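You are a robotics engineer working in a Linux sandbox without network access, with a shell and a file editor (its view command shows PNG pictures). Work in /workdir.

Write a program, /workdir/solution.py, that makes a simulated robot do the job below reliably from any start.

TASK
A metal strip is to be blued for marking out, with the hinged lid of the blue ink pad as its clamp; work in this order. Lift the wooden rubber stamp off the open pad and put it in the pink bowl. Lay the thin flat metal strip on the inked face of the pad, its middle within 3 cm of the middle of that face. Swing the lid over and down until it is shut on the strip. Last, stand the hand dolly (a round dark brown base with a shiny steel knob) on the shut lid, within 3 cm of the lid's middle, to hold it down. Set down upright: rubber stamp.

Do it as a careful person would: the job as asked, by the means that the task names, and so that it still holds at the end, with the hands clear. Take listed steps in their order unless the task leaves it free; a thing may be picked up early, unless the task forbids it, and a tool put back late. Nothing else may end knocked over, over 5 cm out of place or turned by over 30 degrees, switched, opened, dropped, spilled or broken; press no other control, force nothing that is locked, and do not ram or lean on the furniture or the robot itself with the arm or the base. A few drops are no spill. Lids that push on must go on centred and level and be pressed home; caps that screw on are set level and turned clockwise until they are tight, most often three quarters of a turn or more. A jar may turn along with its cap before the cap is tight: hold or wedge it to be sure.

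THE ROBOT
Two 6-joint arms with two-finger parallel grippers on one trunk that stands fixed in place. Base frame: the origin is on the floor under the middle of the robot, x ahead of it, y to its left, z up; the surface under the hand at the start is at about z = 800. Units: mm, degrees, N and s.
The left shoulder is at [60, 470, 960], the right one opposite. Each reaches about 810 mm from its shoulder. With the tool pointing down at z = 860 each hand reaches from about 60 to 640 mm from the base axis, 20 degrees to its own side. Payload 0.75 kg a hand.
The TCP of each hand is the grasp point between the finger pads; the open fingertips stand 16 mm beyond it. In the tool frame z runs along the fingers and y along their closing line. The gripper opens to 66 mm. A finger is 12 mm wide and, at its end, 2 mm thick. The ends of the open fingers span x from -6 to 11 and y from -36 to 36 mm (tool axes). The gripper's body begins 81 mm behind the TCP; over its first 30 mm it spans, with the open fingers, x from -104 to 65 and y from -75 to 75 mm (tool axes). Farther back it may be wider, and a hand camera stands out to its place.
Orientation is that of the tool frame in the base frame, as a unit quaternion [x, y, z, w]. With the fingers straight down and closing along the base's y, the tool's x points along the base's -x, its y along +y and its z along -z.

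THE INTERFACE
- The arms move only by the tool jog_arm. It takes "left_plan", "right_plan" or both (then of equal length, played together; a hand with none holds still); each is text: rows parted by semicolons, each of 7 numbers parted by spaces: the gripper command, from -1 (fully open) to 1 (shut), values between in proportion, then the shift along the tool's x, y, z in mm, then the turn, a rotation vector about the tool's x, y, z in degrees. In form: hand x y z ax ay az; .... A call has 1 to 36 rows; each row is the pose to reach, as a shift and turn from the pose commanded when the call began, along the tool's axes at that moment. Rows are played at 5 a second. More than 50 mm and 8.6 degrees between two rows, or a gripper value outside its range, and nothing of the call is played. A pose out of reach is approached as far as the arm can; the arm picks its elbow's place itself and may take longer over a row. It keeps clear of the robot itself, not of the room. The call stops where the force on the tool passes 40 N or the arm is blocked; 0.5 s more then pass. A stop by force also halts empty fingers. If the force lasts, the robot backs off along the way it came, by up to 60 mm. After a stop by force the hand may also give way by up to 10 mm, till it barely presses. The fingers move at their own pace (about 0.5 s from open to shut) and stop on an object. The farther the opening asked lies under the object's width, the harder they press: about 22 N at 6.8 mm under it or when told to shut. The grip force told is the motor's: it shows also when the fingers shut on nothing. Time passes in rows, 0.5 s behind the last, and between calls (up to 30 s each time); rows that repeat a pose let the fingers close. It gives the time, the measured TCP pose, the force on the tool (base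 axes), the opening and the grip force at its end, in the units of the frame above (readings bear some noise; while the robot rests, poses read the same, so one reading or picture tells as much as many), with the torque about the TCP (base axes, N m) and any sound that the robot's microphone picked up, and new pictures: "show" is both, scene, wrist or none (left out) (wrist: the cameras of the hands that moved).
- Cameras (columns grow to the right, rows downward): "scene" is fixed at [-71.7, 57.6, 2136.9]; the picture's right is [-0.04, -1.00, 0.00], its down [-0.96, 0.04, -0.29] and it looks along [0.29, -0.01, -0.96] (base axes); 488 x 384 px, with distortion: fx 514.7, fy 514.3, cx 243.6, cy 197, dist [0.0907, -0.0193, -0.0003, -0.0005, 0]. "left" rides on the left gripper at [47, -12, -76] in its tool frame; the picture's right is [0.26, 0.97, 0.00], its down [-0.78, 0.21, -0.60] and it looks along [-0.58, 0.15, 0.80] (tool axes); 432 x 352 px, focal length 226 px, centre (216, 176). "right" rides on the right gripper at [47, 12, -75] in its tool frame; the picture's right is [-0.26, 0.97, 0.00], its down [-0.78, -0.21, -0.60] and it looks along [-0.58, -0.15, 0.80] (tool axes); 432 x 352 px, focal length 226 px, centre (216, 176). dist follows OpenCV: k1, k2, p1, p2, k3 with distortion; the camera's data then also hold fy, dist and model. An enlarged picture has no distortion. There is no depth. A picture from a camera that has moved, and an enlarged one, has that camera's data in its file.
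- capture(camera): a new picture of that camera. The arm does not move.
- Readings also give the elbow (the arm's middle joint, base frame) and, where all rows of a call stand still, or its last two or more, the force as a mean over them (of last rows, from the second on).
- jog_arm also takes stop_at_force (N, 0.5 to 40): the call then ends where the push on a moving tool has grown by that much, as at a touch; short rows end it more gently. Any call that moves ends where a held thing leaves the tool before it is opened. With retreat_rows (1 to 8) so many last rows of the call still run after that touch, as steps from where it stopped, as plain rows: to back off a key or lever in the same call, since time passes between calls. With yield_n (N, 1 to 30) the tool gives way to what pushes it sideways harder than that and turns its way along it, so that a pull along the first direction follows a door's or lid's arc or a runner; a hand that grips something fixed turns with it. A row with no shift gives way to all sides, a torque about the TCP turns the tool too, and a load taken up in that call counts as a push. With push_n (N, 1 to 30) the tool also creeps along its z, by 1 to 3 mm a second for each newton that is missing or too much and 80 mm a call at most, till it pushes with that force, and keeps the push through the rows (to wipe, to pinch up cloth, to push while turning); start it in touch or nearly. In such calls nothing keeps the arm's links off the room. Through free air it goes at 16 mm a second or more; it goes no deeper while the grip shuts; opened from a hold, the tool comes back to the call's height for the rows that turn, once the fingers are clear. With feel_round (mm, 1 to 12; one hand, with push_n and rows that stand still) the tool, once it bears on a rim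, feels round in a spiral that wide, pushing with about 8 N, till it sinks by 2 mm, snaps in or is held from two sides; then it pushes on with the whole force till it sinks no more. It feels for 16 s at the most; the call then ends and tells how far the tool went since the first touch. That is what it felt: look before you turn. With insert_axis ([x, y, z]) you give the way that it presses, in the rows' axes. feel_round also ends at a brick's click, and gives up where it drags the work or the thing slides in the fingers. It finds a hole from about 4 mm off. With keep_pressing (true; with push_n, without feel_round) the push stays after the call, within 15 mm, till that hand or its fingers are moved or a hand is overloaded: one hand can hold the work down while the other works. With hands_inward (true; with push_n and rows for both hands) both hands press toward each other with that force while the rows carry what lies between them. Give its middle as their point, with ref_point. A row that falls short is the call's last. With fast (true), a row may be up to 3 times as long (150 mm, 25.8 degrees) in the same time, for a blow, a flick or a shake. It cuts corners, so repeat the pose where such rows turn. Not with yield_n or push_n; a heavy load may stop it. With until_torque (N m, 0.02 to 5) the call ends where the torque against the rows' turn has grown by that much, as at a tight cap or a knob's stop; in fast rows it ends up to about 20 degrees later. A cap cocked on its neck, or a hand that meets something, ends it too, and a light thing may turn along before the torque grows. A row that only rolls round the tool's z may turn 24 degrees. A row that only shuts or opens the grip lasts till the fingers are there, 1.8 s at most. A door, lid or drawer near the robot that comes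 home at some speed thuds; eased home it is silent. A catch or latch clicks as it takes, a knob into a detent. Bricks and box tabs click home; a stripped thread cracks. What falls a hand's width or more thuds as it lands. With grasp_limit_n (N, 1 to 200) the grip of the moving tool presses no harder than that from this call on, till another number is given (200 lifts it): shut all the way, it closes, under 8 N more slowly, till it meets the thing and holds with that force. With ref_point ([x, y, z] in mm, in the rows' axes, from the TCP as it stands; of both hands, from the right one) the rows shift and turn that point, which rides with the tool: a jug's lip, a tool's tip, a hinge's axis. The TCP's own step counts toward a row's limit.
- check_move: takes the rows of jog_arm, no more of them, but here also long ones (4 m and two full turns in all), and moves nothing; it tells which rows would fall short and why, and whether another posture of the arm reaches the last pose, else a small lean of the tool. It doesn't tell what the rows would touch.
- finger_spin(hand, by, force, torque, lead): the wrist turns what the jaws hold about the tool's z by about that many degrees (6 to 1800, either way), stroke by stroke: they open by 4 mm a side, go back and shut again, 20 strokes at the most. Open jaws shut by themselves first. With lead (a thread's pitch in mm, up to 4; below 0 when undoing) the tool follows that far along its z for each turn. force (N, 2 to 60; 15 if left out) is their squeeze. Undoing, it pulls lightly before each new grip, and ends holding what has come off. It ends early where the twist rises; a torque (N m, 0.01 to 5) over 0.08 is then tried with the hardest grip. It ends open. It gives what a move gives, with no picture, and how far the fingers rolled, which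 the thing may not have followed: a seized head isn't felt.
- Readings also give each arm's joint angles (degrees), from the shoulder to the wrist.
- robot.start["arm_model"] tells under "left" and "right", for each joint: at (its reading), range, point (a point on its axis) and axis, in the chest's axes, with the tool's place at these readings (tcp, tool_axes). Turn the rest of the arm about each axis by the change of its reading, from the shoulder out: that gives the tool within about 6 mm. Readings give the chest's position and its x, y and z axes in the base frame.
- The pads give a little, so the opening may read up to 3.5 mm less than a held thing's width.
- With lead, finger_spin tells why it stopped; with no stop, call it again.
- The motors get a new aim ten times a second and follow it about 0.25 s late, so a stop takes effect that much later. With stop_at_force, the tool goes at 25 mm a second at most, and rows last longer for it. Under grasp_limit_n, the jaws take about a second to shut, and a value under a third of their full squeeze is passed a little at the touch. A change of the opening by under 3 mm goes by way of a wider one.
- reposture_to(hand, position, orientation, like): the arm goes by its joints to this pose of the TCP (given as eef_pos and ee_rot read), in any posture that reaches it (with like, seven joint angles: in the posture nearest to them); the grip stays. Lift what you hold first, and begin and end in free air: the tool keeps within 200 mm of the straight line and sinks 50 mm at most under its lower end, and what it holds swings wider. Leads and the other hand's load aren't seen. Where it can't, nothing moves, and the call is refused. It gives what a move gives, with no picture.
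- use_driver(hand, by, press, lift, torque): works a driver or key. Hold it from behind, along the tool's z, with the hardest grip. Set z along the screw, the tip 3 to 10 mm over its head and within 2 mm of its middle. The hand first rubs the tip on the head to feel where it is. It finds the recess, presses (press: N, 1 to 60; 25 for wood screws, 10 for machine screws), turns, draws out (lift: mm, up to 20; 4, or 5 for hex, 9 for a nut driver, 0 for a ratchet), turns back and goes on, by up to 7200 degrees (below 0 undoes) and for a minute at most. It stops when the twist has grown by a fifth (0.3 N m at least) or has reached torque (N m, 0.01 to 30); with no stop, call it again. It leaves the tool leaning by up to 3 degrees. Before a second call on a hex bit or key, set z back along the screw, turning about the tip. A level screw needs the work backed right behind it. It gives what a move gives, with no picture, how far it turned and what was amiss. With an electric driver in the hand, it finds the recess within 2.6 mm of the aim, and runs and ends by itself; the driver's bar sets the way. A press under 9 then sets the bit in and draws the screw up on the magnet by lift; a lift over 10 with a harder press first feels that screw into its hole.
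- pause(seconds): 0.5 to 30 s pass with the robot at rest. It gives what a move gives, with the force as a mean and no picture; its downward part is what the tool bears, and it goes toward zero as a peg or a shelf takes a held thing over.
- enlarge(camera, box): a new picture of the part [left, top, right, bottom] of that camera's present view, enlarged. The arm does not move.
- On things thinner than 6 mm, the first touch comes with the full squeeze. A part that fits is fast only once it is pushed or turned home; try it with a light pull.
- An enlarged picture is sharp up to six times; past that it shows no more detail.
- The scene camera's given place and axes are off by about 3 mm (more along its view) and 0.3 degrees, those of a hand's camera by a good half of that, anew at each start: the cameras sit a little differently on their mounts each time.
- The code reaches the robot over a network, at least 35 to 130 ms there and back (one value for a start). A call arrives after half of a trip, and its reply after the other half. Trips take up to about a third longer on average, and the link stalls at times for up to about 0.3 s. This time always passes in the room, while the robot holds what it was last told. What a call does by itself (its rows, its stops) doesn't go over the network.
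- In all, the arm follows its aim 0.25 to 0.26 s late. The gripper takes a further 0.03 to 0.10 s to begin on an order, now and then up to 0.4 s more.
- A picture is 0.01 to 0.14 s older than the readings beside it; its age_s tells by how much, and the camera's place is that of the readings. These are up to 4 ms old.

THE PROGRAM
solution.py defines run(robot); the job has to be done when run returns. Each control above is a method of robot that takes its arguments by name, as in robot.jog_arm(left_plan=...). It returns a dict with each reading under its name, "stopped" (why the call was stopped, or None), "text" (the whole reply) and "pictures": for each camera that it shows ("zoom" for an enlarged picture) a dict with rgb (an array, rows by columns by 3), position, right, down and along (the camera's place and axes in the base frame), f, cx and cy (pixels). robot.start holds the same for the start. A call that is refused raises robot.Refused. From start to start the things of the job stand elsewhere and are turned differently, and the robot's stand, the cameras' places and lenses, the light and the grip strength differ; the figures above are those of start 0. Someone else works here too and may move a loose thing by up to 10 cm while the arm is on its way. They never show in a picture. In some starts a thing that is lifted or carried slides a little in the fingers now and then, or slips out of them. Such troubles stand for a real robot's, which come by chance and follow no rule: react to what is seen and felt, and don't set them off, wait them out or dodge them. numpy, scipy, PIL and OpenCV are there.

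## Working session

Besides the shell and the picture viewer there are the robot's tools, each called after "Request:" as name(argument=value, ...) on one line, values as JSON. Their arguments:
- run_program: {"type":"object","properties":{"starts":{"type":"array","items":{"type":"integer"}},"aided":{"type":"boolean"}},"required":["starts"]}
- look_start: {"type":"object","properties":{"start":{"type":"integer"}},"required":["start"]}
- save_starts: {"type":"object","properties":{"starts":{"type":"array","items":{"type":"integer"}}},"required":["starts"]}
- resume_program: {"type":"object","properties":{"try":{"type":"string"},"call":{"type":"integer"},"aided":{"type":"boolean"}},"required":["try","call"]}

Start 0 reads:
clock: 0.0
left_eef_pos: [364.7, 205.9, 1042.0]
left_ee_rot: [0.0, 1.0, 0.003, -0.003]
left_wrist_force: [-1.2, 0.3, -0.3]
left_moment: [0.03, 0.02, -0.04]
left_width: 66.0
left_gripper_force: 0.1
left_joint angles: [40.9, 8.9, 0.0, 82.2, 0.0, 89.5, 40.8]
left_elbow: [138.9, 400.8, 1247.1]
right_eef_pos: [287.5, -35.5, 1039.5]
right_ee_rot: [-0.001, 1.0, -0.007, -0.003]
right_wrist_force: [0.4, 0.6, 0.4]
right_moment: [0.02, 0.01, -0.02]
right_width: 66.0
right_gripper_force: 0.1
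right_joint angles: [62.3, 28.8, 0.0, 52.5, 0.1, 99.6, 62.2]
right_elbow: [151.1, -296.0, 1193.9]
chest position: [0.2, -0.0, 960.0]
chest axes: [[1.0, 0.0, 0.0], [0.0, 1.0, 0.0], [0.0, 0.0, 1.0]]
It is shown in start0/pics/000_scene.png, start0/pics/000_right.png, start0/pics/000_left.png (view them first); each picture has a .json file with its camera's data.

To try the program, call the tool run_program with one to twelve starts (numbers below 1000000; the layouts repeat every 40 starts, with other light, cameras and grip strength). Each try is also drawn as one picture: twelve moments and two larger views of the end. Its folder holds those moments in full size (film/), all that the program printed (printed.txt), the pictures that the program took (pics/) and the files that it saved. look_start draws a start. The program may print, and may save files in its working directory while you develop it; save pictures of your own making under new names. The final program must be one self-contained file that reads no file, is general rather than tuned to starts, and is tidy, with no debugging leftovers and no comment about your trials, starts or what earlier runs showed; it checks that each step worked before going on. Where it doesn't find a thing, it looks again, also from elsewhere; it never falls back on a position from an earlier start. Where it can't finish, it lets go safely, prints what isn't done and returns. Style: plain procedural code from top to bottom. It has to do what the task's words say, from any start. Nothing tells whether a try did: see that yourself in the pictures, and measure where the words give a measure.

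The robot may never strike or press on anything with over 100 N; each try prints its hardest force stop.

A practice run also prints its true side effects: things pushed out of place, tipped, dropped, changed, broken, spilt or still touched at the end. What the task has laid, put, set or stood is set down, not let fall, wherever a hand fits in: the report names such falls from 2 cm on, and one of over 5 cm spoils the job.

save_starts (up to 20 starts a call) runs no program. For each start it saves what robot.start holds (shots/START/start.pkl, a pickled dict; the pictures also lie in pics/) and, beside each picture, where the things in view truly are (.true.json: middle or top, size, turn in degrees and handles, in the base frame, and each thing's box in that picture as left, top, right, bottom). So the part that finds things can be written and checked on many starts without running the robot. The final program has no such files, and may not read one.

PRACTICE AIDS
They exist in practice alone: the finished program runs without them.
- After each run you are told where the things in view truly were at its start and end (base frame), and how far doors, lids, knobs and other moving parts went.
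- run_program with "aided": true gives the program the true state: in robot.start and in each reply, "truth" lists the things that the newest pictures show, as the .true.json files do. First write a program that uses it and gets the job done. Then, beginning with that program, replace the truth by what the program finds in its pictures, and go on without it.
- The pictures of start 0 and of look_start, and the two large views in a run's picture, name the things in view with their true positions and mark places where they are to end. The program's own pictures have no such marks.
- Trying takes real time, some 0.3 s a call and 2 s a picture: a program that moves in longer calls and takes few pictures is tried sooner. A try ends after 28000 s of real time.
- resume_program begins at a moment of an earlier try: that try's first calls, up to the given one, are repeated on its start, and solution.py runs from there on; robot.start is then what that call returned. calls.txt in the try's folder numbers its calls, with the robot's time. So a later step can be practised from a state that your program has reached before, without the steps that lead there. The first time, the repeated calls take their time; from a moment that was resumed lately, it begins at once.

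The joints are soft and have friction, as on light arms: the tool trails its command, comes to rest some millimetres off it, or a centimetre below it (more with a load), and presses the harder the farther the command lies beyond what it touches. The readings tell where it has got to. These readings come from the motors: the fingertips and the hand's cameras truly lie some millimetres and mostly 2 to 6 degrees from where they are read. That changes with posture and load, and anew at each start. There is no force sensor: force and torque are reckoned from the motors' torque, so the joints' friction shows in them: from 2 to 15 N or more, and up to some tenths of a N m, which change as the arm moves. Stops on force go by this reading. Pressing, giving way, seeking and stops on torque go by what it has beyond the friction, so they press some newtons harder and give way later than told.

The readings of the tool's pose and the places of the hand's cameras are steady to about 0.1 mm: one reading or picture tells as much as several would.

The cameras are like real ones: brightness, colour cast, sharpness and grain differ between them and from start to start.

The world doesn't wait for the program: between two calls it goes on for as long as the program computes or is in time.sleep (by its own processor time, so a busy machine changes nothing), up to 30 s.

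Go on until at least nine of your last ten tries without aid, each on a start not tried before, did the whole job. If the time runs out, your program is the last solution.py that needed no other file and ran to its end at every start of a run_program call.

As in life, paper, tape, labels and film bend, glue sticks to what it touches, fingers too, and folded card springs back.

```bash
cd /workdir; ls -laR . | head -50; cat start0/pics/*.json; nproc; free -g; python3 -V; python3 -c "import cv2, scipy, numpy; print(cv2.__version__, scipy.__version__, numpy.__version__)"; pip list 2>/dev/null
```

```text
.:
total 16
drwxr-xr-x  4 agent agent 4096 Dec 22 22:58 .
drwxr-xr-x 22 root  root  4096 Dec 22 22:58 ..
drwxr-xr-x  2 agent agent 4096 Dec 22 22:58 pics
drwxr-xr-x  3 agent agent 4096 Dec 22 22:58 start0

./pics:
total 8
drwxr-xr-x 2 agent agent 4096 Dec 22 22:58 .
drwxr-xr-x 4 agent agent 4096 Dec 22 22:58 ..

./start0:
total 12
drwxr-xr-x 3 agent agent 4096 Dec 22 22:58 .
drwxr-xr-x 4 agent agent 4096 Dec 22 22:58 ..
drwxr-xr-x 2 agent agent 4096 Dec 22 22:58 pics

./start0/pics:
total 780
drwxr-xr-x 2 agent agent   4096 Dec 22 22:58 .
drwxr-xr-x 3 agent agent   4096 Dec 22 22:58 ..
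-rw-r--r-- 1 agent agent    195 Jan  1  1970 000_left.json
-rw-r--r-- 1 agent agent 235959 Jan  1  1970 000_left.png
-rw-r--r-- 1 agent agent    198 Jan  1  1970 000_right.json
-rw-r--r-- 1 agent agent 258626 Jan  1  1970 000_right.png
-rw-r--r-- 1 agent agent    275 Jan  1  1970 000_scene.json
-rw-r--r-- 1 agent agent 276513 Jan  1  1970 000_scene.png
{"position": [317.1, 193.0, 1116.6], "right": [-0.2546, 0.967, 0.0063], "down": [0.7795, 0.2013, 0.5932], "along": [0.5724, 0.1559, -0.8051], "f": 226.3, "cx": 216.0, "cy": 176.0, "age_s": 0.043}{"position": [241.6, -22.7, 1114.6], "right": [0.2552, 0.9667, -0.0168], "down": [0.7804, -0.1957, 0.5939], "along": [0.5708, -0.1647, -0.8044], "f": 226.3, "cx": 216.0, "cy": 176.0, "age_s": 0.045}{"position": [-71.7, 57.6, 2136.9], "right": [-0.0372, -0.9993, 0.0], "down": [-0.9561, 0.0356, -0.291], "along": [0.2908, -0.0108, -0.9567], "f": 514.7, "cx": 243.6, "cy": 197.0, "fy": 514.3, "dist": [0.0907, -0.0193, -0.0003, -0.0005, 0], "model": "radial", "age_s": 0.014}2
               total        used        free      shared  buff/cache   available
Mem:               3           0           3           0           0           3
Swap:              0           0           0
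Python 3.13.15
4.12.0 1.16.1 2.3.5
```

View /workdir/start0/pics/000_scene.png

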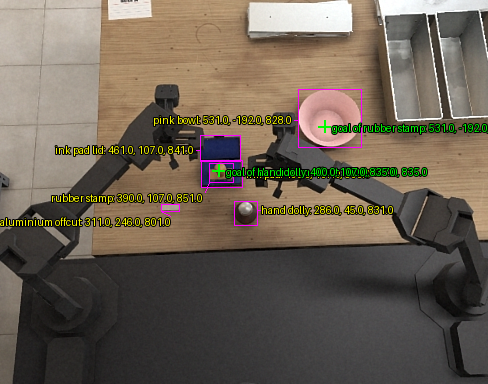

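View /workdir/start0/pics/000_right.png

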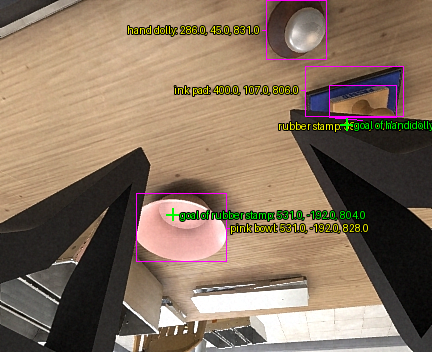

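View /workdir/start0/pics/000_left.png

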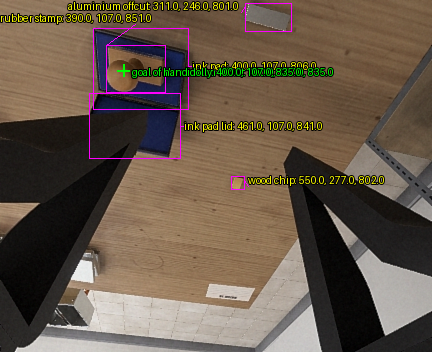

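Request:
save_starts(starts=[0,1,2,3,4,5,6,7,8,9,10,11,12,13,14,15,16,17,18,19])

```text
shots/0: start.pkl, pics/000_scene.true.json, pics/000_right.true.json, pics/000_left.true.json
shots/1: start.pkl, pics/000_scene.true.json, pics/000_right.true.json, pics/000_left.true.json
shots/2: start.pkl, pics/000_scene.true.json, pics/000_right.true.json, pics/000_left.true.json
shots/3: start.pkl, pics/000_scene.true.json, pics/000_right.true.json, pics/000_left.true.json
shots/4: start.pkl, pics/000_scene.true.json, pics/000_right.true.json, pics/000_left.true.json
shots/5: start.pkl, pics/000_scene.true.json, pics/000_right.true.json, pics/000_left.true.json
shots/6: start.pkl, pics/000_scene.true.json, pics/000_right.true.json, pics/000_left.true.json
shots/7: start.pkl, pics/000_scene.true.json, pics/000_right.true.json, pics/000_left.true.json
shots/8: start.pkl, pics/000_scene.true.json, pics/000_right.true.json, pics/000_left.true.json
shots/9: start.pkl, pics/000_scene.true.json, pics/000_right.true.json, pics/000_left.true.json
shots/10: start.pkl, pics/000_scene.true.json, pics/000_right.true.json, pics/000_left.true.json
shots/11: start.pkl, pics/000_scene.true.json, pics/000_right.true.json, pics/000_left.true.json
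shots/12: start.pkl, pics/000_scene.true.json, pics/000_right.true.json, pics/000_left.true.json
shots/13: start.pkl, pics/000_scene.true.json, pics/000_right.true.json, pics/000_left.true.json
shots/14: start.pkl, pics/000_scene.true.json, pics/000_right.true.json, pics/000_left.true.json
shots/15: start.pkl, pics/000_scene.true.json, pics/000_right.true.json, pics/000_left.true.json
shots/16: start.pkl, pics/000_scene.true.json, pics/000_right.true.json, pics/000_left.true.json
shots/17: start.pkl, pics/000_scene.true.json, pics/000_right.true.json, pics/000_left.true.json
shots/18: start.pkl, pics/000_scene.true.json, pics/000_right.true.json, pics/000_left.true.json
shots/19: start.pkl, pics/000_scene.true.json, pics/000_right.true.json, pics/000_left.true.json
```

```bash
cd /workdir; ls shots shots/0 shots/0/pics; cat shots/0/pics/000_scene.true.json; echo; cat shots/0/pics/000_left.true.json; python3 -c "
import pickle
d=pickle.load(open('shots/0/start.pkl','rb'))
for k,v in d.items():
    if k=='pictures':
        for c,p in v.items(): print(c,{a:(b if a!='rgb' else b.shape) for a,b in p.items()})
    else: print(k,':',v)
"
```

```text
shots:
0
1
10
11
12
13
14
15
16
17
18
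19
2
3
4
5
6
7
8
9

shots/0:
pics
start.pkl

shots/0/pics:
000_left.json
000_left.png
000_left.true.json
000_right.json
000_right.png
000_right.true.json
000_scene.json
000_scene.png
000_scene.true.json
{"time_s": 0.0, "things": [{"name": "rubber stamp", "centre": [390.0, 107.0, 851.0], "size": [62.0, 30.0, 76.0], "yaw": -90.0, "tilt": 0, "foot_top_z": [813.0, 889.0], "box": [209, 163, 233, 182]}, {"name": "pink bowl", "top": [531.0, -192.0, 804.0], "size": [76.0, 76.0], "yaw": 115.0}, {"name": "aluminium offcut", "centre": [311.0, 246.0, 801.0], "size": [50.0, 16.0, 3.0], "yaw": -90.0, "tilt": 0, "foot_top_z": [800.0, 803.0], "box": [161, 204, 179, 211]}, {"name": "ink pad", "centre": [400.0, 107.0, 806.0], "size": [110.0, 72.0, 13.0], "yaw": -90.0, "tilt": 0, "foot_top_z": [800.0, 813.0], "box": [201, 160, 242, 187]}, {"name": "ink pad lid", "centre": [461.0, 107.0, 841.0], "moves": "turns", "axis": [0.0, 1.0, 0.0], "pivot": [437.0, 107.0, 811.0], "now": 120.6, "shut_open": [0.0, 170.0], "box": [200, 135, 240, 161]}, {"name": "hand dolly", "centre": [286.0, 45.0, 831.0], "size": [62.0, 62.0, 63.0], "yaw": 48.0, "tilt": 0, "foot_top_z": [800.0, 863.0], "box": [234, 201, 257, 225]}, {"name": "wood chip", "centre": [550.0, 277.0, 802.0], "size": [16.0, 26.0, 5.0], "yaw": -90.0, "tilt": 0, "foot_top_z": [800.0, 805.0]}, {"name": "pink bowl", "centre": [531.0, -192.0, 828.0], "size": [168.0, 164.0, 56.0], "yaw": 115.0, "tilt": 0, "foot_top_z": [800.0, 856.0], "box": [298, 89, 361, 147]}]}
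{"time_s": 0.0, "things": [{"name": "rubber stamp", "centre": [390.0, 107.0, 851.0], "size": [62.0, 30.0, 76.0], "yaw": -90.0, "tilt": 0, "foot_top_z": [813.0, 889.0], "box": [106, 45, 165, 92]}, {"name": "pink bowl", "top": [531.0, -192.0, 804.0], "size": [76.0, 76.0], "yaw": 115.0}, {"name": "aluminium offcut", "centre": [311.0, 246.0, 801.0], "size": [50.0, 16.0, 3.0], "yaw": -90.0, "tilt": 0, "foot_top_z": [800.0, 803.0], "box": [245, 3, 291, 31]}, {"name": "ink pad", "centre": [400.0, 107.0, 806.0], "size": [110.0, 72.0, 13.0], "yaw": -90.0, "tilt": 0, "foot_top_z": [800.0, 813.0], "box": [93, 28, 188, 109]}, {"name": "ink pad lid", "centre": [461.0, 107.0, 841.0], "moves": "turns", "axis": [0.0, 1.0, 0.0], "pivot": [437.0, 107.0, 811.0], "now": 120.6, "shut_open": [0.0, 170.0], "box": [89, 93, 180, 158]}, {"name": "hand dolly", "centre": [286.0, 45.0, 831.0], "size": [62.0, 62.0, 63.0], "yaw": 48.0, "tilt": 0, "foot_top_z": [800.0, 863.0]}, {"name": "wood chip", "centre": [550.0, 277.0, 802.0], "size": [16.0, 26.0, 5.0], "yaw": -90.0, "tilt": 0, "foot_top_z": [800.0, 805.0], "box": [231, 176, 244, 189]}, {"name": "pink bowl", "centre": [531.0, -192.0, 828.0], "size": [168.0, 164.0, 56.0], "yaw": 115.0, "tilt": 0, "foot_top_z": [800.0, 856.0]}]}stopped : None
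text : clock: 0.0
left_eef_pos: [364.7, 205.9, 1042.0]
left_ee_rot: [0.0, 1.0, 0.003, -0.003]
left_wrist_force: [-1.2, 0.3, -0.3]
left_moment: [0.03, 0.02, -0.04]
left_width: 66.0
left_gripper_force: 0.1
left_joint angles: [40.9, 8.9, 0.0, 82.2, 0.0, 89.5, 40.8]
left_elbow: [138.9, 400.8, 1247.1]
right_eef_pos: [287.5, -35.5, 1039.5]
right_ee_rot: [-0.001, 1.0, -0.007, -0.003]
right_wrist_force: [0.4, 0.6, 0.4]
right_moment: [0.02, 0.01, -0.02]
right_width: 66.0
right_gripper_force: 0.1
right_joint angles: [62.3, 28.8, 0.0, 52.5, 0.1, 99.6, 62.2]
right_elbow: [151.1, -296.0, 1193.9]
chest position: [0.2, -0.0, 960.0]
chest axes: [[1.0, 0.0, 0.0], [0.0, 1.0, 0.0], [0.0, 0.0, 1.0]]
clock : 0.0
left_eef_pos : [364.7, 205.9, 1042.0]
left_ee_rot : [0.0, 1.0, 0.003, -0.003]
left_wrist_force : [-1.2, 0.3, -0.3]
left_moment : [0.03, 0.02, -0.04]
left_width : 66.0
left_gripper_force : 0.1
left_joint angles : [40.9, 8.9, 0.0, 82.2, 0.0, 89.5, 40.8]
left_elbow : [138.9, 400.8, 1247.1]
right_eef_pos : [287.5, -35.5, 1039.5]
right_ee_rot : [-0.001, 1.0, -0.007, -0.003]
right_wrist_force : [0.4, 0.6, 0.4]
right_moment : [0.02, 0.01, -0.02]
right_width : 66.0
right_gripper_force : 0.1
right_joint angles : [62.3, 28.8, 0.0, 52.5, 0.1, 99.6, 62.2]
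right_elbow : [151.1, -296.0, 1193.9]
chest position : [0.2, -0.0, 960.0]
chest axes : [[1.0, 0.0, 0.0], [0.0, 1.0, 0.0], [0.0, 0.0, 1.0]]
scene {'position': array([ -71.7,   57.6, 2136.9]), 'right': array([-0.0372, -0.9993,  0.    ]), 'down': array([-0.9561,  0.0356, -0.291 ]), 'along': array([ 0.2908, -0.0108, -0.9567]), 'f': 514.7, 'cx': 243.6, 'cy': 197.0, 'fy': 514.3, 'dist': array([ 0.0907, -0.0193, -0.0003, -0.0005,  0.    ]), 'model': 'radial', 'age_s': 0.014, 'rgb': (384, 488, 3)}
right {'position': array([ 241.6,  -22.7, 1114.6]), 'right': array([ 0.2552,  0.9667, -0.0168]), 'down': array([ 0.7804, -0.1957,  0.5939]), 'along': array([ 0.5708, -0.1647, -0.8044]), 'f': 226.3, 'cx': 216.0, 'cy': 176.0, 'age_s': 0.045, 'rgb': (352, 432, 3)}
left {'position': array([ 317.1,  193. , 1116.6]), 'right': array([-0.2546,  0.967 ,  0.0063]), 'down': array([0.7795, 0.2013, 0.5932]), 'along': array([ 0.5724,  0.1559, -0.8051]), 'f': 226.3, 'cx': 216.0, 'cy': 176.0, 'age_s': 0.043, 'rgb': (352, 432, 3)}
arm_model : {'left': {'at': [40.93, 8.85, 0.0, 82.21, -0.04, 89.46, 40.85], 'range': [[-175.0, 175.0], [-104.0, 70.0], [0.0, 0.0], [2.0, 178.0], [-175.0, 175.0], [-105.0, 126.0], [-175.0, 175.0]], 'point': [[60.0, 470.0, -48.1], [60.0, 470.0, 0.0], [60.0, 470.0, 0.0], [139.3, 401.2, 287.3], [290.4, 270.2, 283.5], [366.0, 204.7, 281.7], [365.3, 205.4, 176.9]], 'axis': [[0.0, 0.0, -1.0], [0.6551, 0.7556, 0.0], [0.0, 0.0, 0.0], [0.6551, 0.7556, 0.0], [-0.7554, 0.655, 0.0186], [0.6551, 0.7556, 0.0008], [0.0064, -0.0066, 1.0]], 'slides': [False, False, False, False, False, False, False], 'tcp': [364.8, 206.0, 81.9], 'tool_axes': [[-1.0, 0.0006, 0.0056], [0.0006, 1.0, 0.0066], [-0.0056, 0.0066, -1.0]]}, 'right': {'at': [62.34, 28.85, 0.0, 52.51, 0.06, 99.55, 62.22], 'range': [[-175.0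, 175.0], [-104.0, 70.0], [0.0, 0.0], [2.0, 178.0], [-175.0, 175.0], [-105.0, 126.0], [-175.0, 175.0]], 'point': [[60.0, -470.0, -48.0], [60.0, -470.0, 0.0], [60.0, -470.0, 0.0], [151.4, -295.6, 234.0], [243.2, -120.5, 264.1], [289.1, -32.9, 279.1], [288.2, -34.3, 174.4]], 'axis': [[0.0, 0.0, 1.0], [-0.8857, 0.4642, 0.0], [0.0, 0.0, 0.0], [-0.8857, 0.4642, 0.0], [0.4589, 0.8757, 0.1503], [-0.8858, 0.4641, 0.001], [-0.0082, -0.0136, -0.9999]], 'slides': [False, False, False, False, False, False, False], 'tcp': [287.5, -35.6, 79.4], 'tool_axes': [[-1.0, -0.0014, 0.0074], [-0.0015, 0.9999, -0.0136], [-0.0074, -0.0136, -0.9999]]}}
```

Request:
save_starts(starts=[20,21,22,23,24,25,26,27,28,29,30,31,32,33,34,35,36,37,38,39])

```text
shots/20: start.pkl, pics/000_scene.true.json, pics/000_right.true.json, pics/000_left.true.json
shots/21: start.pkl, pics/000_scene.true.json, pics/000_right.true.json, pics/000_left.true.json
shots/22: start.pkl, pics/000_scene.true.json, pics/000_right.true.json, pics/000_left.true.json
shots/23: start.pkl, pics/000_scene.true.json, pics/000_right.true.json, pics/000_left.true.json
shots/24: start.pkl, pics/000_scene.true.json, pics/000_right.true.json, pics/000_left.true.json
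shots/25: start.pkl, pics/000_scene.true.json, pics/000_right.true.json, pics/000_left.true.json
shots/26: start.pkl, pics/000_scene.true.json, pics/000_right.true.json, pics/000_left.true.json
shots/27: start.pkl, pics/000_scene.true.json, pics/000_right.true.json, pics/000_left.true.json
shots/28: start.pkl, pics/000_scene.true.json, pics/000_right.true.json, pics/000_left.true.json
shots/29: start.pkl, pics/000_scene.true.json, pics/000_right.true.json, pics/000_left.true.json
shots/30: start.pkl, pics/000_scene.true.json, pics/000_right.true.json, pics/000_left.true.json
shots/31: start.pkl, pics/000_scene.true.json, pics/000_right.true.json, pics/000_left.true.json
shots/32: start.pkl, pics/000_scene.true.json, pics/000_right.true.json, pics/000_left.true.json
shots/33: start.pkl, pics/000_scene.true.json, pics/000_right.true.json, pics/000_left.true.json
shots/34: start.pkl, pics/000_scene.true.json, pics/000_right.true.json, pics/000_left.true.json
shots/35: start.pkl, pics/000_scene.true.json, pics/000_right.true.json, pics/000_left.true.json
shots/36: start.pkl, pics/000_scene.true.json, pics/000_right.true.json, pics/000_left.true.json
shots/37: start.pkl, pics/000_scene.true.json, pics/000_right.true.json, pics/000_left.true.json
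shots/38: start.pkl, pics/000_scene.true.json, pics/000_right.true.json, pics/000_left.true.json
shots/39: start.pkl, pics/000_scene.true.json, pics/000_right.true.json, pics/000_left.true.json
```

```bash
cd /workdir; mkdir -p dev; cat > dev/tab.py <<'E'
import json,pickle,glob,sys
for s in range(40):
    try: t=json.load(open(f'shots/{s}/pics/000_scene.true.json'))['things']
    except: continue
    d=pickle.load(open(f'shots/{s}/start.pkl','rb'))
    print('---',s,'L',d['left_eef_pos'],'R',d['right_eef_pos'],'cam',d['pictures']['scene']['position'], d['pictures']['scene']['f'], d['pictures']['scene']['rgb'].shape, d['chest position'])
    for x in t:
        if 'top' in x: continue
        if 'pivot' in x: print('   ',x['name'],x['centre'],x['axis'],x['pivot'],x['now'],x['shut_open'])
        else: print('   ',x['name'],x['centre'],x['size'],x['yaw'],x['foot_top_z'], '' if 'box' in x else 'HIDDEN')
E
python3 dev/tab.py | head -170
```

```text
--- 0 L [364.7, 205.9, 1042.0] R [287.5, -35.5, 1039.5] cam [ -71.7   57.6 2136.9] 514.7 (384, 488, 3) [0.2, -0.0, 960.0]
    rubber stamp [390.0, 107.0, 851.0] [62.0, 30.0, 76.0] -90.0 [813.0, 889.0] 
    aluminium offcut [311.0, 246.0, 801.0] [50.0, 16.0, 3.0] -90.0 [800.0, 803.0] 
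    ink pad [400.0, 107.0, 806.0] [110.0, 72.0, 13.0] -90.0 [800.0, 813.0] 
    ink pad lid [461.0, 107.0, 841.0] [0.0, 1.0, 0.0] [437.0, 107.0, 811.0] 120.6 [0.0, 170.0]
    hand dolly [286.0, 45.0, 831.0] [62.0, 62.0, 63.0] 48.0 [800.0, 863.0] 
    wood chip [550.0, 277.0, 802.0] [16.0, 26.0, 5.0] -90.0 [800.0, 805.0] HIDDEN
    pink bowl [531.0, -192.0, 828.0] [168.0, 164.0, 56.0] 115.0 [800.0, 856.0] 
--- 1 L [342.6, 239.6, 1079.3] R [285.2, -53.9, 1083.5] cam [ 507.9  362.1 1812.8] 514.7 (384, 488, 3) [-0.1, 0.0, 960.3]
    rubber stamp [490.0, 113.0, 851.0] [62.0, 30.0, 76.0] -90.0 [813.0, 889.0] 
    aluminium offcut [499.0, 324.0, 801.0] [50.0, 16.0, 3.0] -90.0 [800.0, 803.0] 
    ink pad [500.0, 113.0, 806.0] [110.0, 72.0, 13.0] -90.0 [800.0, 813.0] 
    ink pad lid [561.0, 113.0, 841.0] [0.0, 1.0, 0.0] [537.0, 113.0, 811.0] 120.6 [0.0, 170.0]
    hand dolly [324.0, 5.0, 831.0] [62.0, 62.0, 63.0] -7.0 [800.0, 863.0] 
    wood chip [650.0, 283.0, 802.0] [16.0, 26.0, 5.0] -90.0 [800.0, 805.0] 
--- 2 L [273.8, 96.5, 1092.7] R [344.3, -238.1, 1070.3] cam [ 600.6   32.7 1802.1] 514.7 (384, 488, 3) [0.1, -0.1, 960.1]
    rubber stamp [561.0, -50.0, 851.0] [62.0, 30.0, 76.0] -90.0 [813.0, 889.0] 
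    aluminium offcut [582.0, 106.0, 801.0] [50.0, 16.0, 3.0] -90.0 [800.0, 803.0] 
    ink pad [571.0, -50.0, 806.0] [110.0, 72.0, 13.0] -90.0 [800.0, 813.0] 
    ink pad lid [632.0, -50.0, 841.0] [0.0, 1.0, 0.0] [608.0, -50.0, 811.0] 120.6 [0.0, 170.0]
    hand dolly [353.0, -182.0, 831.0] [62.0, 62.0, 63.0] -114.0 [800.0, 863.0] 
    pink bowl [699.0, -232.0, 828.0] [168.0, 164.0, 56.0] 154.0 [800.0, 856.0] 
--- 3 L [299.3, 189.7, 1086.2] R [285.4, -51.4, 1040.2] cam [ 420.   -23.4 1776.4] 514.7 (384, 488, 3) [-0.1, 0.0, 959.9]
    rubber stamp [341.0, 100.0, 851.0] [62.0, 30.0, 76.0] -90.0 [813.0, 889.0] 
    aluminium offcut [471.0, 213.0, 801.0] [50.0, 16.0, 3.0] -90.0 [800.0, 803.0] 
    ink pad [351.0, 100.0, 806.0] [110.0, 72.0, 13.0] -90.0 [800.0, 813.0] 
    ink pad lid [412.0, 100.0, 841.0] [0.0, 1.0, 0.0] [388.0, 100.0, 811.0] 120.6 [0.0, 170.0]
    hand dolly [303.0, -28.0, 831.0] [62.0, 62.0, 63.0] -83.0 [800.0, 863.0] 
    pink bowl [514.0, -37.0, 828.0] [168.0, 164.0, 56.0] 56.0 [800.0, 856.0] 
    wood chip [501.0, 270.0, 802.0] [16.0, 26.0, 5.0] -90.0 [800.0, 805.0] 
--- 4 L [269.0, 109.5, 1094.2] R [270.3, -105.9, 1105.8] cam [ 584.9  -43.3 1837.7] 441.2 (384, 488, 3) [-0.1, 0.0, 960.0]
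    rubber stamp [512.0, 50.0, 851.0] [62.0, 30.0, 76.0] -90.0 [813.0, 889.0] 
    aluminium offcut [444.0, 232.0, 801.0] [50.0, 16.0, 3.0] -90.0 [800.0, 803.0] 
    ink pad [522.0, 50.0, 806.0] [110.0, 72.0, 13.0] -90.0 [800.0, 813.0] 
    ink pad lid [583.0, 50.0, 841.0] [0.0, 1.0, 0.0] [559.0, 50.0, 811.0] 120.6 [0.0, 170.0]
    hand dolly [392.0, -214.0, 831.0] [62.0, 62.0, 63.0] -29.0 [800.0, 863.0] 
--- 5 L [342.8, 240.3, 1097.2] R [285.7, -47.2, 1040.2] cam [ 667.   244.5 1754.8] 503.6 (384, 488, 3) [-0.0, -0.0, 960.1]
    rubber stamp [490.0, 161.0, 851.0] [62.0, 30.0, 76.0] -90.0 [813.0, 889.0] 
    aluminium offcut [580.0, 303.0, 801.0] [50.0, 16.0, 3.0] -90.0 [800.0, 803.0] 
    ink pad [500.0, 161.0, 806.0] [110.0, 72.0, 13.0] -90.0 [800.0, 813.0] 
    ink pad lid [561.0, 161.0, 841.0] [0.0, 1.0, 0.0] [537.0, 161.0, 811.0] 120.6 [0.0, 170.0]
    hand dolly [380.0, -41.0, 831.0] [62.0, 62.0, 63.0] 87.0 [800.0, 863.0] 
    pink bowl [614.0, -70.0, 828.0] [168.0, 164.0, 56.0] 0.0 [800.0, 856.0] 
    wood chip [650.0, 331.0, 802.0] [16.0, 26.0, 5.0] -90.0 [800.0, 805.0] 
--- 6 L [324.8, 263.4, 1062.5] R [288.2, -32.6, 1040.4] cam [ 599.6 -136.1 1723.9] 457.2 (384, 488, 3) [0.0, -0.0, 960.1]
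    rubber stamp [624.0, 150.0, 851.0] [62.0, 30.0, 76.0] -90.0 [813.0, 889.0] 
    aluminium offcut [623.0, 285.0, 801.0] [50.0, 16.0, 3.0] -90.0 [800.0, 803.0] 
    ink pad [634.0, 150.0, 806.0] [110.0, 72.0, 13.0] -90.0 [800.0, 813.0] 
    ink pad lid [695.0, 150.0, 841.0] [0.0, 1.0, 0.0] [671.0, 150.0, 811.0] 120.6 [0.0, 170.0]
    hand dolly [478.0, 138.0, 831.0] [62.0, 62.0, 63.0] 27.0 [800.0, 863.0] 
    pink bowl [595.0, -77.0, 828.0] [168.0, 164.0, 56.0] -78.0 [800.0, 856.0] 
--- 7 L [313.6, 165.9, 1078.3] R [271.1, -102.8, 1081.6] cam [ 480.   235.6 1816.9] 514.7 (384, 488, 3) [0.1, -0.0, 959.9]
    rubber stamp [440.0, 62.0, 851.0] [62.0, 30.0, 76.0] -90.0 [813.0, 889.0] 
    aluminium offcut [409.0, 240.0, 801.0] [50.0, 16.0, 3.0] -90.0 [800.0, 803.0] 
    ink pad [450.0, 62.0, 806.0] [110.0, 72.0, 13.0] -90.0 [800.0, 813.0] 
    ink pad lid [511.0, 62.0, 841.0] [0.0, 1.0, 0.0] [487.0, 62.0, 811.0] 120.6 [0.0, 170.0]
    hand dolly [313.0, 55.0, 831.0] [62.0, 62.0, 63.0] -180.0 [800.0, 863.0] 
    wood chip [600.0, 232.0, 802.0] [16.0, 26.0, 5.0] -90.0 [800.0, 805.0] 
--- 8 L [310.4, 171.7, 1101.7] R [343.5, -84.9, 1040.0] cam [ 378.8   35.9 1841.4] 514.7 (384, 488, 3) [-0.1, -0.1, 959.9]
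    rubber stamp [355.0, 50.0, 851.0] [62.0, 30.0, 76.0] -90.0 [813.0, 889.0] 
    aluminium offcut [275.0, 100.0, 801.0] [50.0, 16.0, 3.0] -90.0 [800.0, 803.0] 
    ink pad [365.0, 50.0, 806.0] [110.0, 72.0, 13.0] -90.0 [800.0, 813.0] 
    ink pad lid [426.0, 50.0, 841.0] [0.0, 1.0, 0.0] [402.0, 50.0, 811.0] 120.6 [0.0, 170.0]
    hand dolly [271.0, 35.0, 831.0] [62.0, 62.0, 63.0] 21.0 [800.0, 863.0] 
    pink bowl [567.0, -172.0, 828.0] [168.0, 164.0, 56.0] 17.0 [800.0, 856.0] 
    wood chip [515.0, 220.0, 802.0] [16.0, 26.0, 5.0] -90.0 [800.0, 805.0] 
--- 9 L [316.0, 161.3, 1075.0] R [270.5, -104.6, 1095.4] cam [ 489.4   44.3 1774.4] 514.7 (384, 488, 3) [-0.2, -0.1, 960.1]
    rubber stamp [490.0, 11.0, 851.0] [62.0, 30.0, 76.0] -90.0 [813.0, 889.0] 
    aluminium offcut [569.0, 126.0, 801.0] [50.0, 16.0, 3.0] -90.0 [800.0, 803.0] 
    ink pad [500.0, 11.0, 806.0] [110.0, 72.0, 13.0] -90.0 [800.0, 813.0] 
    ink pad lid [561.0, 11.0, 841.0] [0.0, 1.0, 0.0] [537.0, 11.0, 811.0] 120.6 [0.0, 170.0]
    hand dolly [352.0, -96.0, 831.0] [62.0, 62.0, 63.0] -5.0 [800.0, 863.0] 
    wood chip [650.0, 181.0, 802.0] [16.0, 26.0, 5.0] -90.0 [800.0, 805.0] 
--- 10 L [268.4, 110.9, 1070.8] R [318.2, -155.4, 1041.6] cam [ 654.  -105.8 1806.7] 425.8 (384, 488, 3) [0.1, -0.1, 960.0]
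    rubber stamp [440.0, -16.0, 851.0] [62.0, 30.0, 76.0] -90.0 [813.0, 889.0] 
    aluminium offcut [451.0, 223.0, 801.0] [50.0, 16.0, 3.0] -90.0 [800.0, 803.0] 
    ink pad [450.0, -16.0, 806.0] [110.0, 72.0, 13.0] -90.0 [800.0, 813.0] 
    ink pad lid [511.0, -16.0, 841.0] [0.0, 1.0, 0.0] [487.0, -16.0, 811.0] 120.6 [0.0, 170.0]
    hand dolly [292.0, -101.0, 831.0] [62.0, 62.0, 63.0] -143.0 [800.0, 863.0] 
    pink bowl [653.0, -169.0, 828.0] [168.0, 164.0, 56.0] 144.0 [800.0, 856.0] 
    wood chip [600.0, 154.0, 802.0] [16.0, 26.0, 5.0] -90.0 [800.0, 805.0] 
--- 11 L [315.4, 161.8, 1078.6] R [278.2, -82.1, 1099.3] cam [ 672.5  139.7 1771.7] 514.3 (384, 488, 3) [0.1, -0.0, 960.1]
    rubber stamp [501.0, 50.0, 851.0] [62.0, 30.0, 76.0] -90.0 [813.0, 889.0] 
    aluminium offcut [594.0, 184.0, 801.0] [50.0, 16.0, 3.0] -90.0 [800.0, 803.0] 
    ink pad [511.0, 50.0, 806.0] [110.0, 72.0, 13.0] -90.0 [800.0, 813.0] 
    ink pad lid [572.0, 50.0, 841.0] [0.0, 1.0, 0.0] [548.0, 50.0, 811.0] 120.6 [0.0, 170.0]
    hand dolly [377.0, -184.0, 831.0] [62.0, 62.0, 63.0] 25.0 [800.0, 863.0] 
    wood chip [661.0, 220.0, 802.0] [16.0, 26.0, 5.0] -90.0 [800.0, 805.0] 
--- 12 L [396.4, 379.5, 1117.9] R [288.9, -23.1, 1039.2] cam [ 435.4  353.4 1811.8] 514.7 (384, 488, 3) [0.0, -0.4, 959.8]
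    rubber stamp [390.0, 136.0, 851.0] [62.0, 30.0, 76.0] -90.0 [813.0, 889.0] 
    aluminium offcut [326.0, 308.0, 801.0] [50.0, 16.0, 3.0] -90.0 [800.0, 803.0] 
    ink pad [400.0, 136.0, 806.0] [110.0, 72.0, 13.0] -90.0 [800.0, 813.0] 
    ink pad lid [461.0, 136.0, 841.0] [0.0, 1.0, 0.0] [437.0, 136.0, 811.0] 120.6 [0.0, 170.0]
    hand dolly [269.0, 8.0, 831.0] [62.0, 62.0, 63.0] -83.0 [800.0, 863.0] 
    pink bowl [531.0, -100.0, 828.0] [168.0, 164.0, 56.0] 18.0 [800.0, 856.0] 
    wood chip [550.0, 306.0, 802.0] [16.0, 26.0, 5.0] -90.0 [800.0, 805.0] 
--- 13 L [315.7, 160.3, 1087.4] R [321.3, -148.6, 1041.0] cam [ 593.9  192.  1812.5] 510.5 (384, 488, 3) [0.0, 0.1, 960.1]
    rubber stamp [372.0, 0.0, 851.0] [62.0, 30.0, 76.0] -90.0 [813.0, 889.0] 
    aluminium offcut [467.0, 265.0, 801.0] [50.0, 16.0, 3.0] -90.0 [800.0, 803.0] 
    ink pad [382.0, 0.0, 806.0] [110.0, 72.0, 13.0] -90.0 [800.0, 813.0] 
    ink pad lid [443.0, 0.0, 841.0] [0.0, 1.0, 0.0] [419.0, 0.0, 811.0] 120.6 [0.0, 170.0]
    hand dolly [271.0, -149.0, 831.0] [62.0, 62.0, 63.0] -163.0 [800.0, 863.0] 
    pink bowl [596.0, -157.0, 828.0] [168.0, 164.0, 56.0] -63.0 [800.0, 856.0] 
    wood chip [532.0, 170.0, 802.0] [16.0, 26.0, 5.0] -90.0 [800.0, 805.0] 
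--- 14 L [342.5, 91.5, 1040.2] R [309.9, -171.4, 1084.6] cam [ 394.9   94.2 1777.9] 490.4 (384, 488, 3) [-0.1, 0.1, 960.2]
    rubber stamp [409.0, 0.0, 851.0] [62.0, 30.0, 76.0] -90.0 [813.0, 889.0] 
    aluminium offcut [522.0, 121.0, 801.0] [50.0, 16.0, 3.0] -90.0 [800.0, 803.0] 
    ink pad [419.0, 0.0, 806.0] [110.0, 72.0, 13.0] -90.0 [800.0, 813.0] 
    ink pad lid [480.0, 0.0, 841.0] [0.0, 1.0, 0.0] [456.0, 0.0, 811.0] 120.6 [0.0, 170.0]
    hand dolly [296.0, -159.0, 831.0] [62.0, 62.0, 63.0] 2.0 [800.0, 863.0] 
    wood chip [569.0, 170.0, 802.0] [16.0, 26.0, 5.0] -90.0 [800.0, 805.0] 
    pink bowl [527.0, -230.0, 828.0] [168.0, 164.0, 56.0] 167.0 [800.0, 856.0] 
--- 15 L [316.5, 159.8, 1040.4] R [276.7, -87.1, 1103.9] cam [ 602.2   42.2 1783.7] 514.7 (384, 488, 3) [-0.0, 0.1, 960.0]
    rubber stamp [490.0, 100.0, 851.0] [62.0, 30.0, 76.0] -90.0 [813.0, 889.0] 
    aluminium offcut [398.0, 138.0, 801.0] [50.0, 16.0, 3.0] -90.0 [800.0, 803.0] 
    ink pad [500.0, 100.0, 806.0] [110.0, 72.0, 13.0] -90.0 [800.0, 813.0] 
    ink pad lid [561.0, 100.0, 841.0] [0.0, 1.0, 0.0] [537.0, 100.0, 811.0] 120.6 [0.0, 170.0]
    hand dolly [411.0, -5.0, 831.0] [62.0, 62.0, 63.0] -95.0 [800.0, 863.0] 
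    wood chip [650.0, 270.0, 802.0] [16.0, 26.0, 5.0] -90.0 [800.0, 805.0] 
    pink bowl [617.0, -125.0, 828.0] [168.0, 164.0, 56.0] -131.0 [800.0, 856.0] 
--- 16 L [298.0, 192.0, 1099.7] R [339.9, -99.9, 1039.9] cam [ 538.3  104.6 1790.1] 514.7 (384, 488, 3) [0.1, 0.0, 959.9]
    rubber stamp [398.0, 50.0, 851.0] [62.0, 30.0, 76.0] -90.0 [813.0, 889.0] 
    aluminium offcut [310.0, 132.0, 801.0] [50.0, 16.0, 3.0] -90.0 [800.0, 803.0] 
    ink pad [408.0, 50.0, 806.0] [110.0, 72.0, 13.0] -90.0 [800.0, 813.0] 
    ink pad lid [469.0, 50.0, 841.0] [0.0, 1.0, 0.0] [445.0, 50.0, 811.0] 120.6 [0.0, 170.0]
    hand dolly [350.0, -98.0, 831.0] [62.0, 62.0, 63.0] 12.0 [800.0, 863.0] 
    pink bowl [586.0, -59.0, 828.0] [168.0, 164.0, 56.0] -62.0 [800.0, 856.0] 
    wood chip [558.0, 220.0, 802.0] [16.0, 26.0, 5.0] -90.0 [800.0, 805.0] 
--- 17 L [324.5, 264.5, 1112.7] R [287.9, -33.5, 1039.5] cam [ 643.2  312.4 1782.7] 514.7 (384, 488, 3) [0.1, -0.0, 960.1]
    rubber stamp [390.0, 110.0, 851.0] [62.0, 30.0, 76.0] -90.0 [813.0, 889.0] 
    aluminium offcut [403.0, 348.0, 801.0] [50.0, 16.0, 3.0] -90.0 [800.0, 803.0] 
    ink pad [400.0, 110.0, 806.0] [110.0, 72.0, 13.0] -90.0 [800.0, 813.0] 
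    ink pad lid [461.0, 110.0, 841.0] [0.0, 1.0, 0.0] [437.0, 110.0, 811.0] 120.6 [0.0, 170.0]
    hand dolly [280.0, 86.0, 831.0] [62.0, 62.0, 63.0] 71.0 [800.0, 863.0] 
    pink bowl [558.0, -135.0, 828.0] [168.0, 164.0, 56.0] -40.0 [800.0, 856.0] 
    wood chip [550.0, 280.0, 802.0] [16.0, 26.0, 5.0] -90.0 [800.0, 805.0] 
--- 18 L [326.1, 138.0, 1040.5] R [321.2, -148.6, 1041.7] cam [ 751.1  -43.4 1729.4] 508.9 (384, 488, 3) [-0.0, 0.0, 960.0]
    rubber stamp [548.0, 50.0, 851.0] [62.0, 30.0, 76.0] -90.0 [813.0, 889.0] 
    aluminium offcut [490.0, 71.0, 801.0] [50.0, 16.0, 3.0] -90.0 [800.0, 803.0] 
    ink pad [558.0, 50.0, 806.0] [110.0, 72.0, 13.0] -90.0 [800.0, 813.0] 
    ink pad lid [619.0, 50.0, 841.0] [0.0, 1.0, 0.0] [595.0, 50.0, 811.0] 120.6 [0.0, 170.0]
    hand dolly [363.0, -1.0, 831.0] [62.0, 62.0, 63.0] -176.0 [800.0, 863.0] 
    pink bowl [644.0, -189.0, 828.0] [168.0, 164.0, 56.0] 10.0 [800.0, 856.0] 
--- 19 L [342.8, 88.9, 1039.8] R [349.2, -230.3, 1042.1] cam [ 101.9 -126.7 1782.5] 512.1 (384, 488, 3) [-0.0, -0.0, 960.0]
    rubber stamp [280.0, 0.0, 851.0] [62.0, 30.0, 76.0] -90.0 [813.0, 889.0] 
    aluminium offcut [300.0, 189.0, 801.0] [50.0, 16.0, 3.0] -90.0 [800.0, 803.0] 
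    ink pad [290.0, 0.0, 806.0] [110.0, 72.0, 13.0] -90.0 [800.0, 813.0] 
    ink pad lid [351.0, 0.0, 841.0] [0.0, 1.0, 0.0] [327.0, 0.0, 811.0] 120.6 [0.0, 170.0]
    hand dolly [273.0, -259.0, 831.0] [62.0, 62.0, 63.0] 45.0 [800.0, 863.0] 
    pink bowl [494.0, -168.0, 828.0] [168.0, 164.0, 56.0] 150.0 [800.0, 856.0] 
    wood chip [440.0, 170.0, 802.0] [16.0, 26.0, 5.0] -90.0 [800.0, 805.0] 
--- 20 L [301.3, 290.5, 1126.8] R [289.7, -0.7, 1039.1] cam [ 656.6   69.9 1774.5] 384.6 (384, 488, 3) [0.1, 0.0, 960.1]
    rubber stamp [390.0, 184.0, 851.0] [62.0, 30.0, 76.0] -90.0 [813.0, 889.0] 
    aluminium offcut [249.0, 318.0, 801.0] [50.0, 16.0, 3.0] -90.0 [800.0, 803.0] 
    ink pad [400.0, 184.0, 806.0] [110.0, 72.0, 13.0] -90.0 [800.0, 813.0] 
    ink pad lid [461.0, 184.0, 841.0] [0.0, 1.0, 0.0] [437.0, 184.0, 811.0] 120.6 [0.0, 170.0]
    hand dolly [315.0, 80.0, 831.0] [62.0, 62.0, 63.0] 0.0 [800.0, 863.0] 
    pink bowl [586.0, 24.0, 828.0] [168.0, 164.0, 56.0] -169.0 [800.0, 856.0] 
    wood chip [550.0, 354.0, 802.0] [16.0, 26.0, 5.0] -90.0 [800.0, 805.0] 
--- 21 L [357.4, 218.1, 1063.9] R [283.5, -62.3, 1068.2] cam [ 736.2  -43.9 1738.7] 457.8 (384, 488, 3) [-0.1, 0.0, 959.9]
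    rubber stamp [440.0, 117.0, 851.0] [62.0, 30.0, 76.0] -90.0 [813.0, 889.0] 
    aluminium offcut [436.0, 296.0, 801.0] [50.0, 16.0, 3.0] -90.0 [800.0, 803.0] 
    ink pad [450.0, 117.0, 806.0] [110.0, 72.0, 13.0] -90.0 [800.0, 813.0] 
    ink pad lid [511.0, 117.0, 841.0] [0.0, 1.0, 0.0] [487.0, 117.0, 811.0] 120.6 [0.0, 170.0]
    hand dolly [368.0, -157.0, 831.0] [62.0, 62.0, 63.0] -102.0 [800.0, 863.0] 
    wood chip [600.0, 287.0, 802.0] [16.0, 26.0, 5.0] -90.0 [800.0, 805.0] 
    pink bowl [628.0, -69.0, 828.0] [168.0, 164.0, 56.0] 31.0 [800.0, 856.0] 
--- 22 L [330.1, 129.7, 1041.2] R [314.3, -163.5, 1041.7] cam [ 468.7   17.4 1814.8] 514.7 (384, 488, 3) [-0.0, -0.0, 960.0]
    rubber stamp [479.0, -50.0, 851.0] [62.0, 30.0, 76.0] -90.0 [813.0, 889.0] 
    aluminium offcut [441.0, 109.0, 801.0] [50.0, 16.0, 3.0] -90.0 [800.0, 803.0] Traceback (most recent call last):
  File "/workdir/dev/tab.py", line 9, in <module>
    if 'pivot' in x: print('   ',x['name'],x['centre'],x['axis'],x['pivot'],x['now'],x['shut_open'])
                     ~~~~~^^^^^^^^^^^^^^^^^^^^^^^^^^^^^^^^^^^^^^^^^^^^^^^^^^^^^^^^^^^^^^^^^^^^^^^^^^
BrokenPipeError: [Errno 32] Broken pipe
```

```bash
cd /workdir; cat > dev/tab.py <<'E'
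import json,pickle,glob,sys
for s in range(40):
    T={}
    for c in ('scene','left','right'):
        for x in json.load(open(f'shots/{s}/pics/000_{c}.true.json'))['things']:
            if 'top' in x: continue
            T.setdefault(x['name'],x)
    d=pickle.load(open(f'shots/{s}/start.pkl','rb'))
    o=f'{s:2d} '
    for n in ('ink pad','rubber stamp','aluminium offcut','hand dolly','pink bowl','wood chip'):
        x=T.pop(n,None)
        o+=(f"{n[:6]} {x['centre'][0]:.0f},{x['centre'][1]:.0f}"+(f"/{x['yaw']:.0f}" if n[0] in 'ira' else '')+'  ') if x else f'{n[:6]} ?  '
    l=T.pop('ink pad lid',None)
    print(o, l and l['now'], list(T), d['pictures']['scene']['position'].round().astype(int))
E
python3 dev/tab.py
cat > dev/mont.py <<'E'
import pickle,cv2,numpy as np
for k in range(0,40,10):
    ims=[]
    for s in range(k,k+10):
        d=pickle.load(open(f'shots/{s}/start.pkl','rb'))
        im=np.ascontiguousarray(d['pictures']['scene']['rgb'][:,:,::-1]); cv2.putText(im,str(s),(5,20),0,.7,(0,255,255),2); ims.append(im)
    ims+= [ims[0]*0]*2
    cv2.imwrite(f'dev/m{k}.png',np.vstack([np.hstack(ims[i:i+4]) for i in (0,4,8)]))
E
python3 dev/mont.py
```

```text
 0 ink pa 400,107/-90  rubber 390,107/-90  alumin 311,246/-90  hand d 286,45  pink b 531,-192  wood c 550,277   120.6 [] [ -72   58 2137]
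 1 ink pa 500,113/-90  rubber 490,113/-90  alumin 499,324/-90  hand d 324,5  pink b ?  wood c 650,283   120.6 [] [ 508  362 1813]
 2 ink pa 571,-50/-90  rubber 561,-50/-90  alumin 582,106/-90  hand d 353,-182  pink b 699,-232  wood c ?   120.6 [] [ 601   33 1802]
 3 ink pa 351,100/-90  rubber 341,100/-90  alumin 471,213/-90  hand d 303,-28  pink b 514,-37  wood c 501,270   120.6 [] [ 420  -23 1776]
 4 ink pa 522,50/-90  rubber 512,50/-90  alumin 444,232/-90  hand d 392,-214  pink b ?  wood c ?   120.6 [] [ 585  -43 1838]
 5 ink pa 500,161/-90  rubber 490,161/-90  alumin 580,303/-90  hand d 380,-41  pink b 614,-70  wood c 650,331   120.6 [] [ 667  244 1755]
 6 ink pa 634,150/-90  rubber 624,150/-90  alumin 623,285/-90  hand d 478,138  pink b 595,-77  wood c ?   120.6 [] [ 600 -136 1724]
 7 ink pa 450,62/-90  rubber 440,62/-90  alumin 409,240/-90  hand d 313,55  pink b ?  wood c 600,232   120.6 [] [ 480  236 1817]
 8 ink pa 365,50/-90  rubber 355,50/-90  alumin 275,100/-90  hand d 271,35  pink b 567,-172  wood c 515,220   120.6 [] [ 379   36 1841]
 9 ink pa 500,11/-90  rubber 490,11/-90  alumin 569,126/-90  hand d 352,-96  pink b ?  wood c 650,181   120.6 [] [ 489   44 1774]
10 ink pa 450,-16/-90  rubber 440,-16/-90  alumin 451,223/-90  hand d 292,-101  pink b 653,-169  wood c 600,154   120.6 [] [ 654 -106 1807]
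11 ink pa 511,50/-90  rubber 501,50/-90  alumin 594,184/-90  hand d 377,-184  pink b ?  wood c 661,220   120.6 [] [ 672  140 1772]
12 ink pa 400,136/-90  rubber 390,136/-90  alumin 326,308/-90  hand d 269,8  pink b 531,-100  wood c 550,306   120.6 [] [ 435  353 1812]
13 ink pa 382,0/-90  rubber 372,0/-90  alumin 467,265/-90  hand d 271,-149  pink b 596,-157  wood c 532,170   120.6 [] [ 594  192 1812]
14 ink pa 419,0/-90  rubber 409,0/-90  alumin 522,121/-90  hand d 296,-159  pink b 527,-230  wood c 569,170   120.6 [] [ 395   94 1778]
15 ink pa 500,100/-90  rubber 490,100/-90  alumin 398,138/-90  hand d 411,-5  pink b 617,-125  wood c 650,270   120.6 [] [ 602   42 1784]
16 ink pa 408,50/-90  rubber 398,50/-90  alumin 310,132/-90  hand d 350,-98  pink b 586,-59  wood c 558,220   120.6 [] [ 538  105 1790]
17 ink pa 400,110/-90  rubber 390,110/-90  alumin 403,348/-90  hand d 280,86  pink b 558,-135  wood c 550,280   120.6 [] [ 643  312 1783]
18 ink pa 558,50/-90  rubber 548,50/-90  alumin 490,71/-90  hand d 363,-1  pink b 644,-189  wood c ?   120.6 [] [ 751  -43 1729]
19 ink pa 290,0/-90  rubber 280,0/-90  alumin 300,189/-90  hand d 273,-259  pink b 494,-168  wood c 440,170   120.6 [] [ 102 -127 1782]
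20 ink pa 400,184/-90  rubber 390,184/-90  alumin 249,318/-90  hand d 315,80  pink b 586,24  wood c 550,354   120.6 [] [ 657   70 1774]
21 ink pa 450,117/-90  rubber 440,117/-90  alumin 436,296/-90  hand d 368,-157  pink b 628,-69  wood c 600,287   120.6 [] [ 736  -44 1739]
22 ink pa 489,-50/-90  rubber 479,-50/-90  alumin 441,109/-90  hand d 343,-186  pink b 655,-196  wood c 639,120   120.6 [] [ 469   17 1815]
23 ink pa 484,50/-90  rubber 474,50/-90  alumin 555,231/-90  hand d 358,-161  pink b ?  wood c ?   120.6 [] [ 646    5 1816]
24 ink pa 338,50/-90  rubber 328,50/-90  alumin 355,267/-90  hand d 272,-195  pink b 542,-162  wood c 488,220   120.6 [] [ 353  130 1840]
25 ink pa 347,100/-90  rubber 337,100/-90  alumin 309,302/-90  hand d 312,-77  pink b 516,-59  wood c 497,270   120.6 [] [ 417   38 2164]
26 ink pa 570,-50/-90  rubber 560,-50/-90  alumin 650,178/-90  hand d 433,-293  pink b ?  wood c ?   120.6 [] [ 601  220 1749]
27 ink pa 287,0/-90  rubber 277,0/-90  alumin 209,268/-90  hand d 220,-221  pink b 474,-180  wood c 437,170   120.6 [] [ 351   60 1858]
28 ink pa 450,144/-90  rubber 440,144/-90  alumin 453,280/-90  hand d 273,-66  pink b 598,-147  wood c 600,314   120.6 [] [ 698  -69 1775]
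29 ink pa 416,50/-90  rubber 406,50/-90  alumin 387,187/-90  hand d 391,-68  pink b 578,-119  wood c 566,220   120.6 [] [ 446  251 1767]
30 ink pa 336,0/-90  rubber 326,0/-90  alumin 357,292/-90  hand d 275,-223  pink b 551,-207  wood c 486,170   120.6 [] [ 668  101 1812]
31 ink pa 412,100/-90  rubber 402,100/-90  alumin 298,215/-90  hand d 289,-100  pink b 577,-52  wood c 562,270   120.6 [] [ -38  137 2106]
32 ink pa 400,12/-90  rubber 390,12/-90  alumin 509,151/-90  hand d 390,-124  pink b 582,-150  wood c 550,182   120.6 [] [ 598    8 1780]
33 ink pa 292,0/-90  rubber 282,0/-90  alumin 360,144/-90  hand d 239,-119  pink b 372,-190  wood c 442,170   120.6 [] [  19 -235 1722]
34 ink pa 503,-50/-90  rubber 493,-50/-90  alumin 568,21/-90  hand d 312,-236  pink b 670,-187  wood c ?   120.6 [] [ 564  -73 1768]
35 ink pa 540,50/-90  rubber 530,50/-90  alumin 623,212/-90  hand d 443,-151  pink b ?  wood c ?   120.6 [] [ 692  310 1974]
36 ink pa 294,50/-90  rubber 284,50/-90  alumin 369,253/-90  hand d 246,-111  pink b 477,-93  wood c 444,220   120.6 [] [ 241  374 1755]
37 ink pa 360,50/-90  rubber 350,50/-90  alumin 403,261/-90  hand d 285,-124  pink b 539,-90  wood c 510,220   120.6 [] [ 252  -12 1805]
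38 ink pa 560,50/-90  rubber 550,50/-90  alumin 492,117/-90  hand d 405,-159  pink b ?  wood c ?   120.6 [] [ 638  224 1757]
39 ink pa 387,0/-90  rubber 377,0/-90  alumin 282,165/-90  hand d 304,-184  pink b 579,-126  wood c 537,170   120.6 [] [ 195  -84 1812]
```

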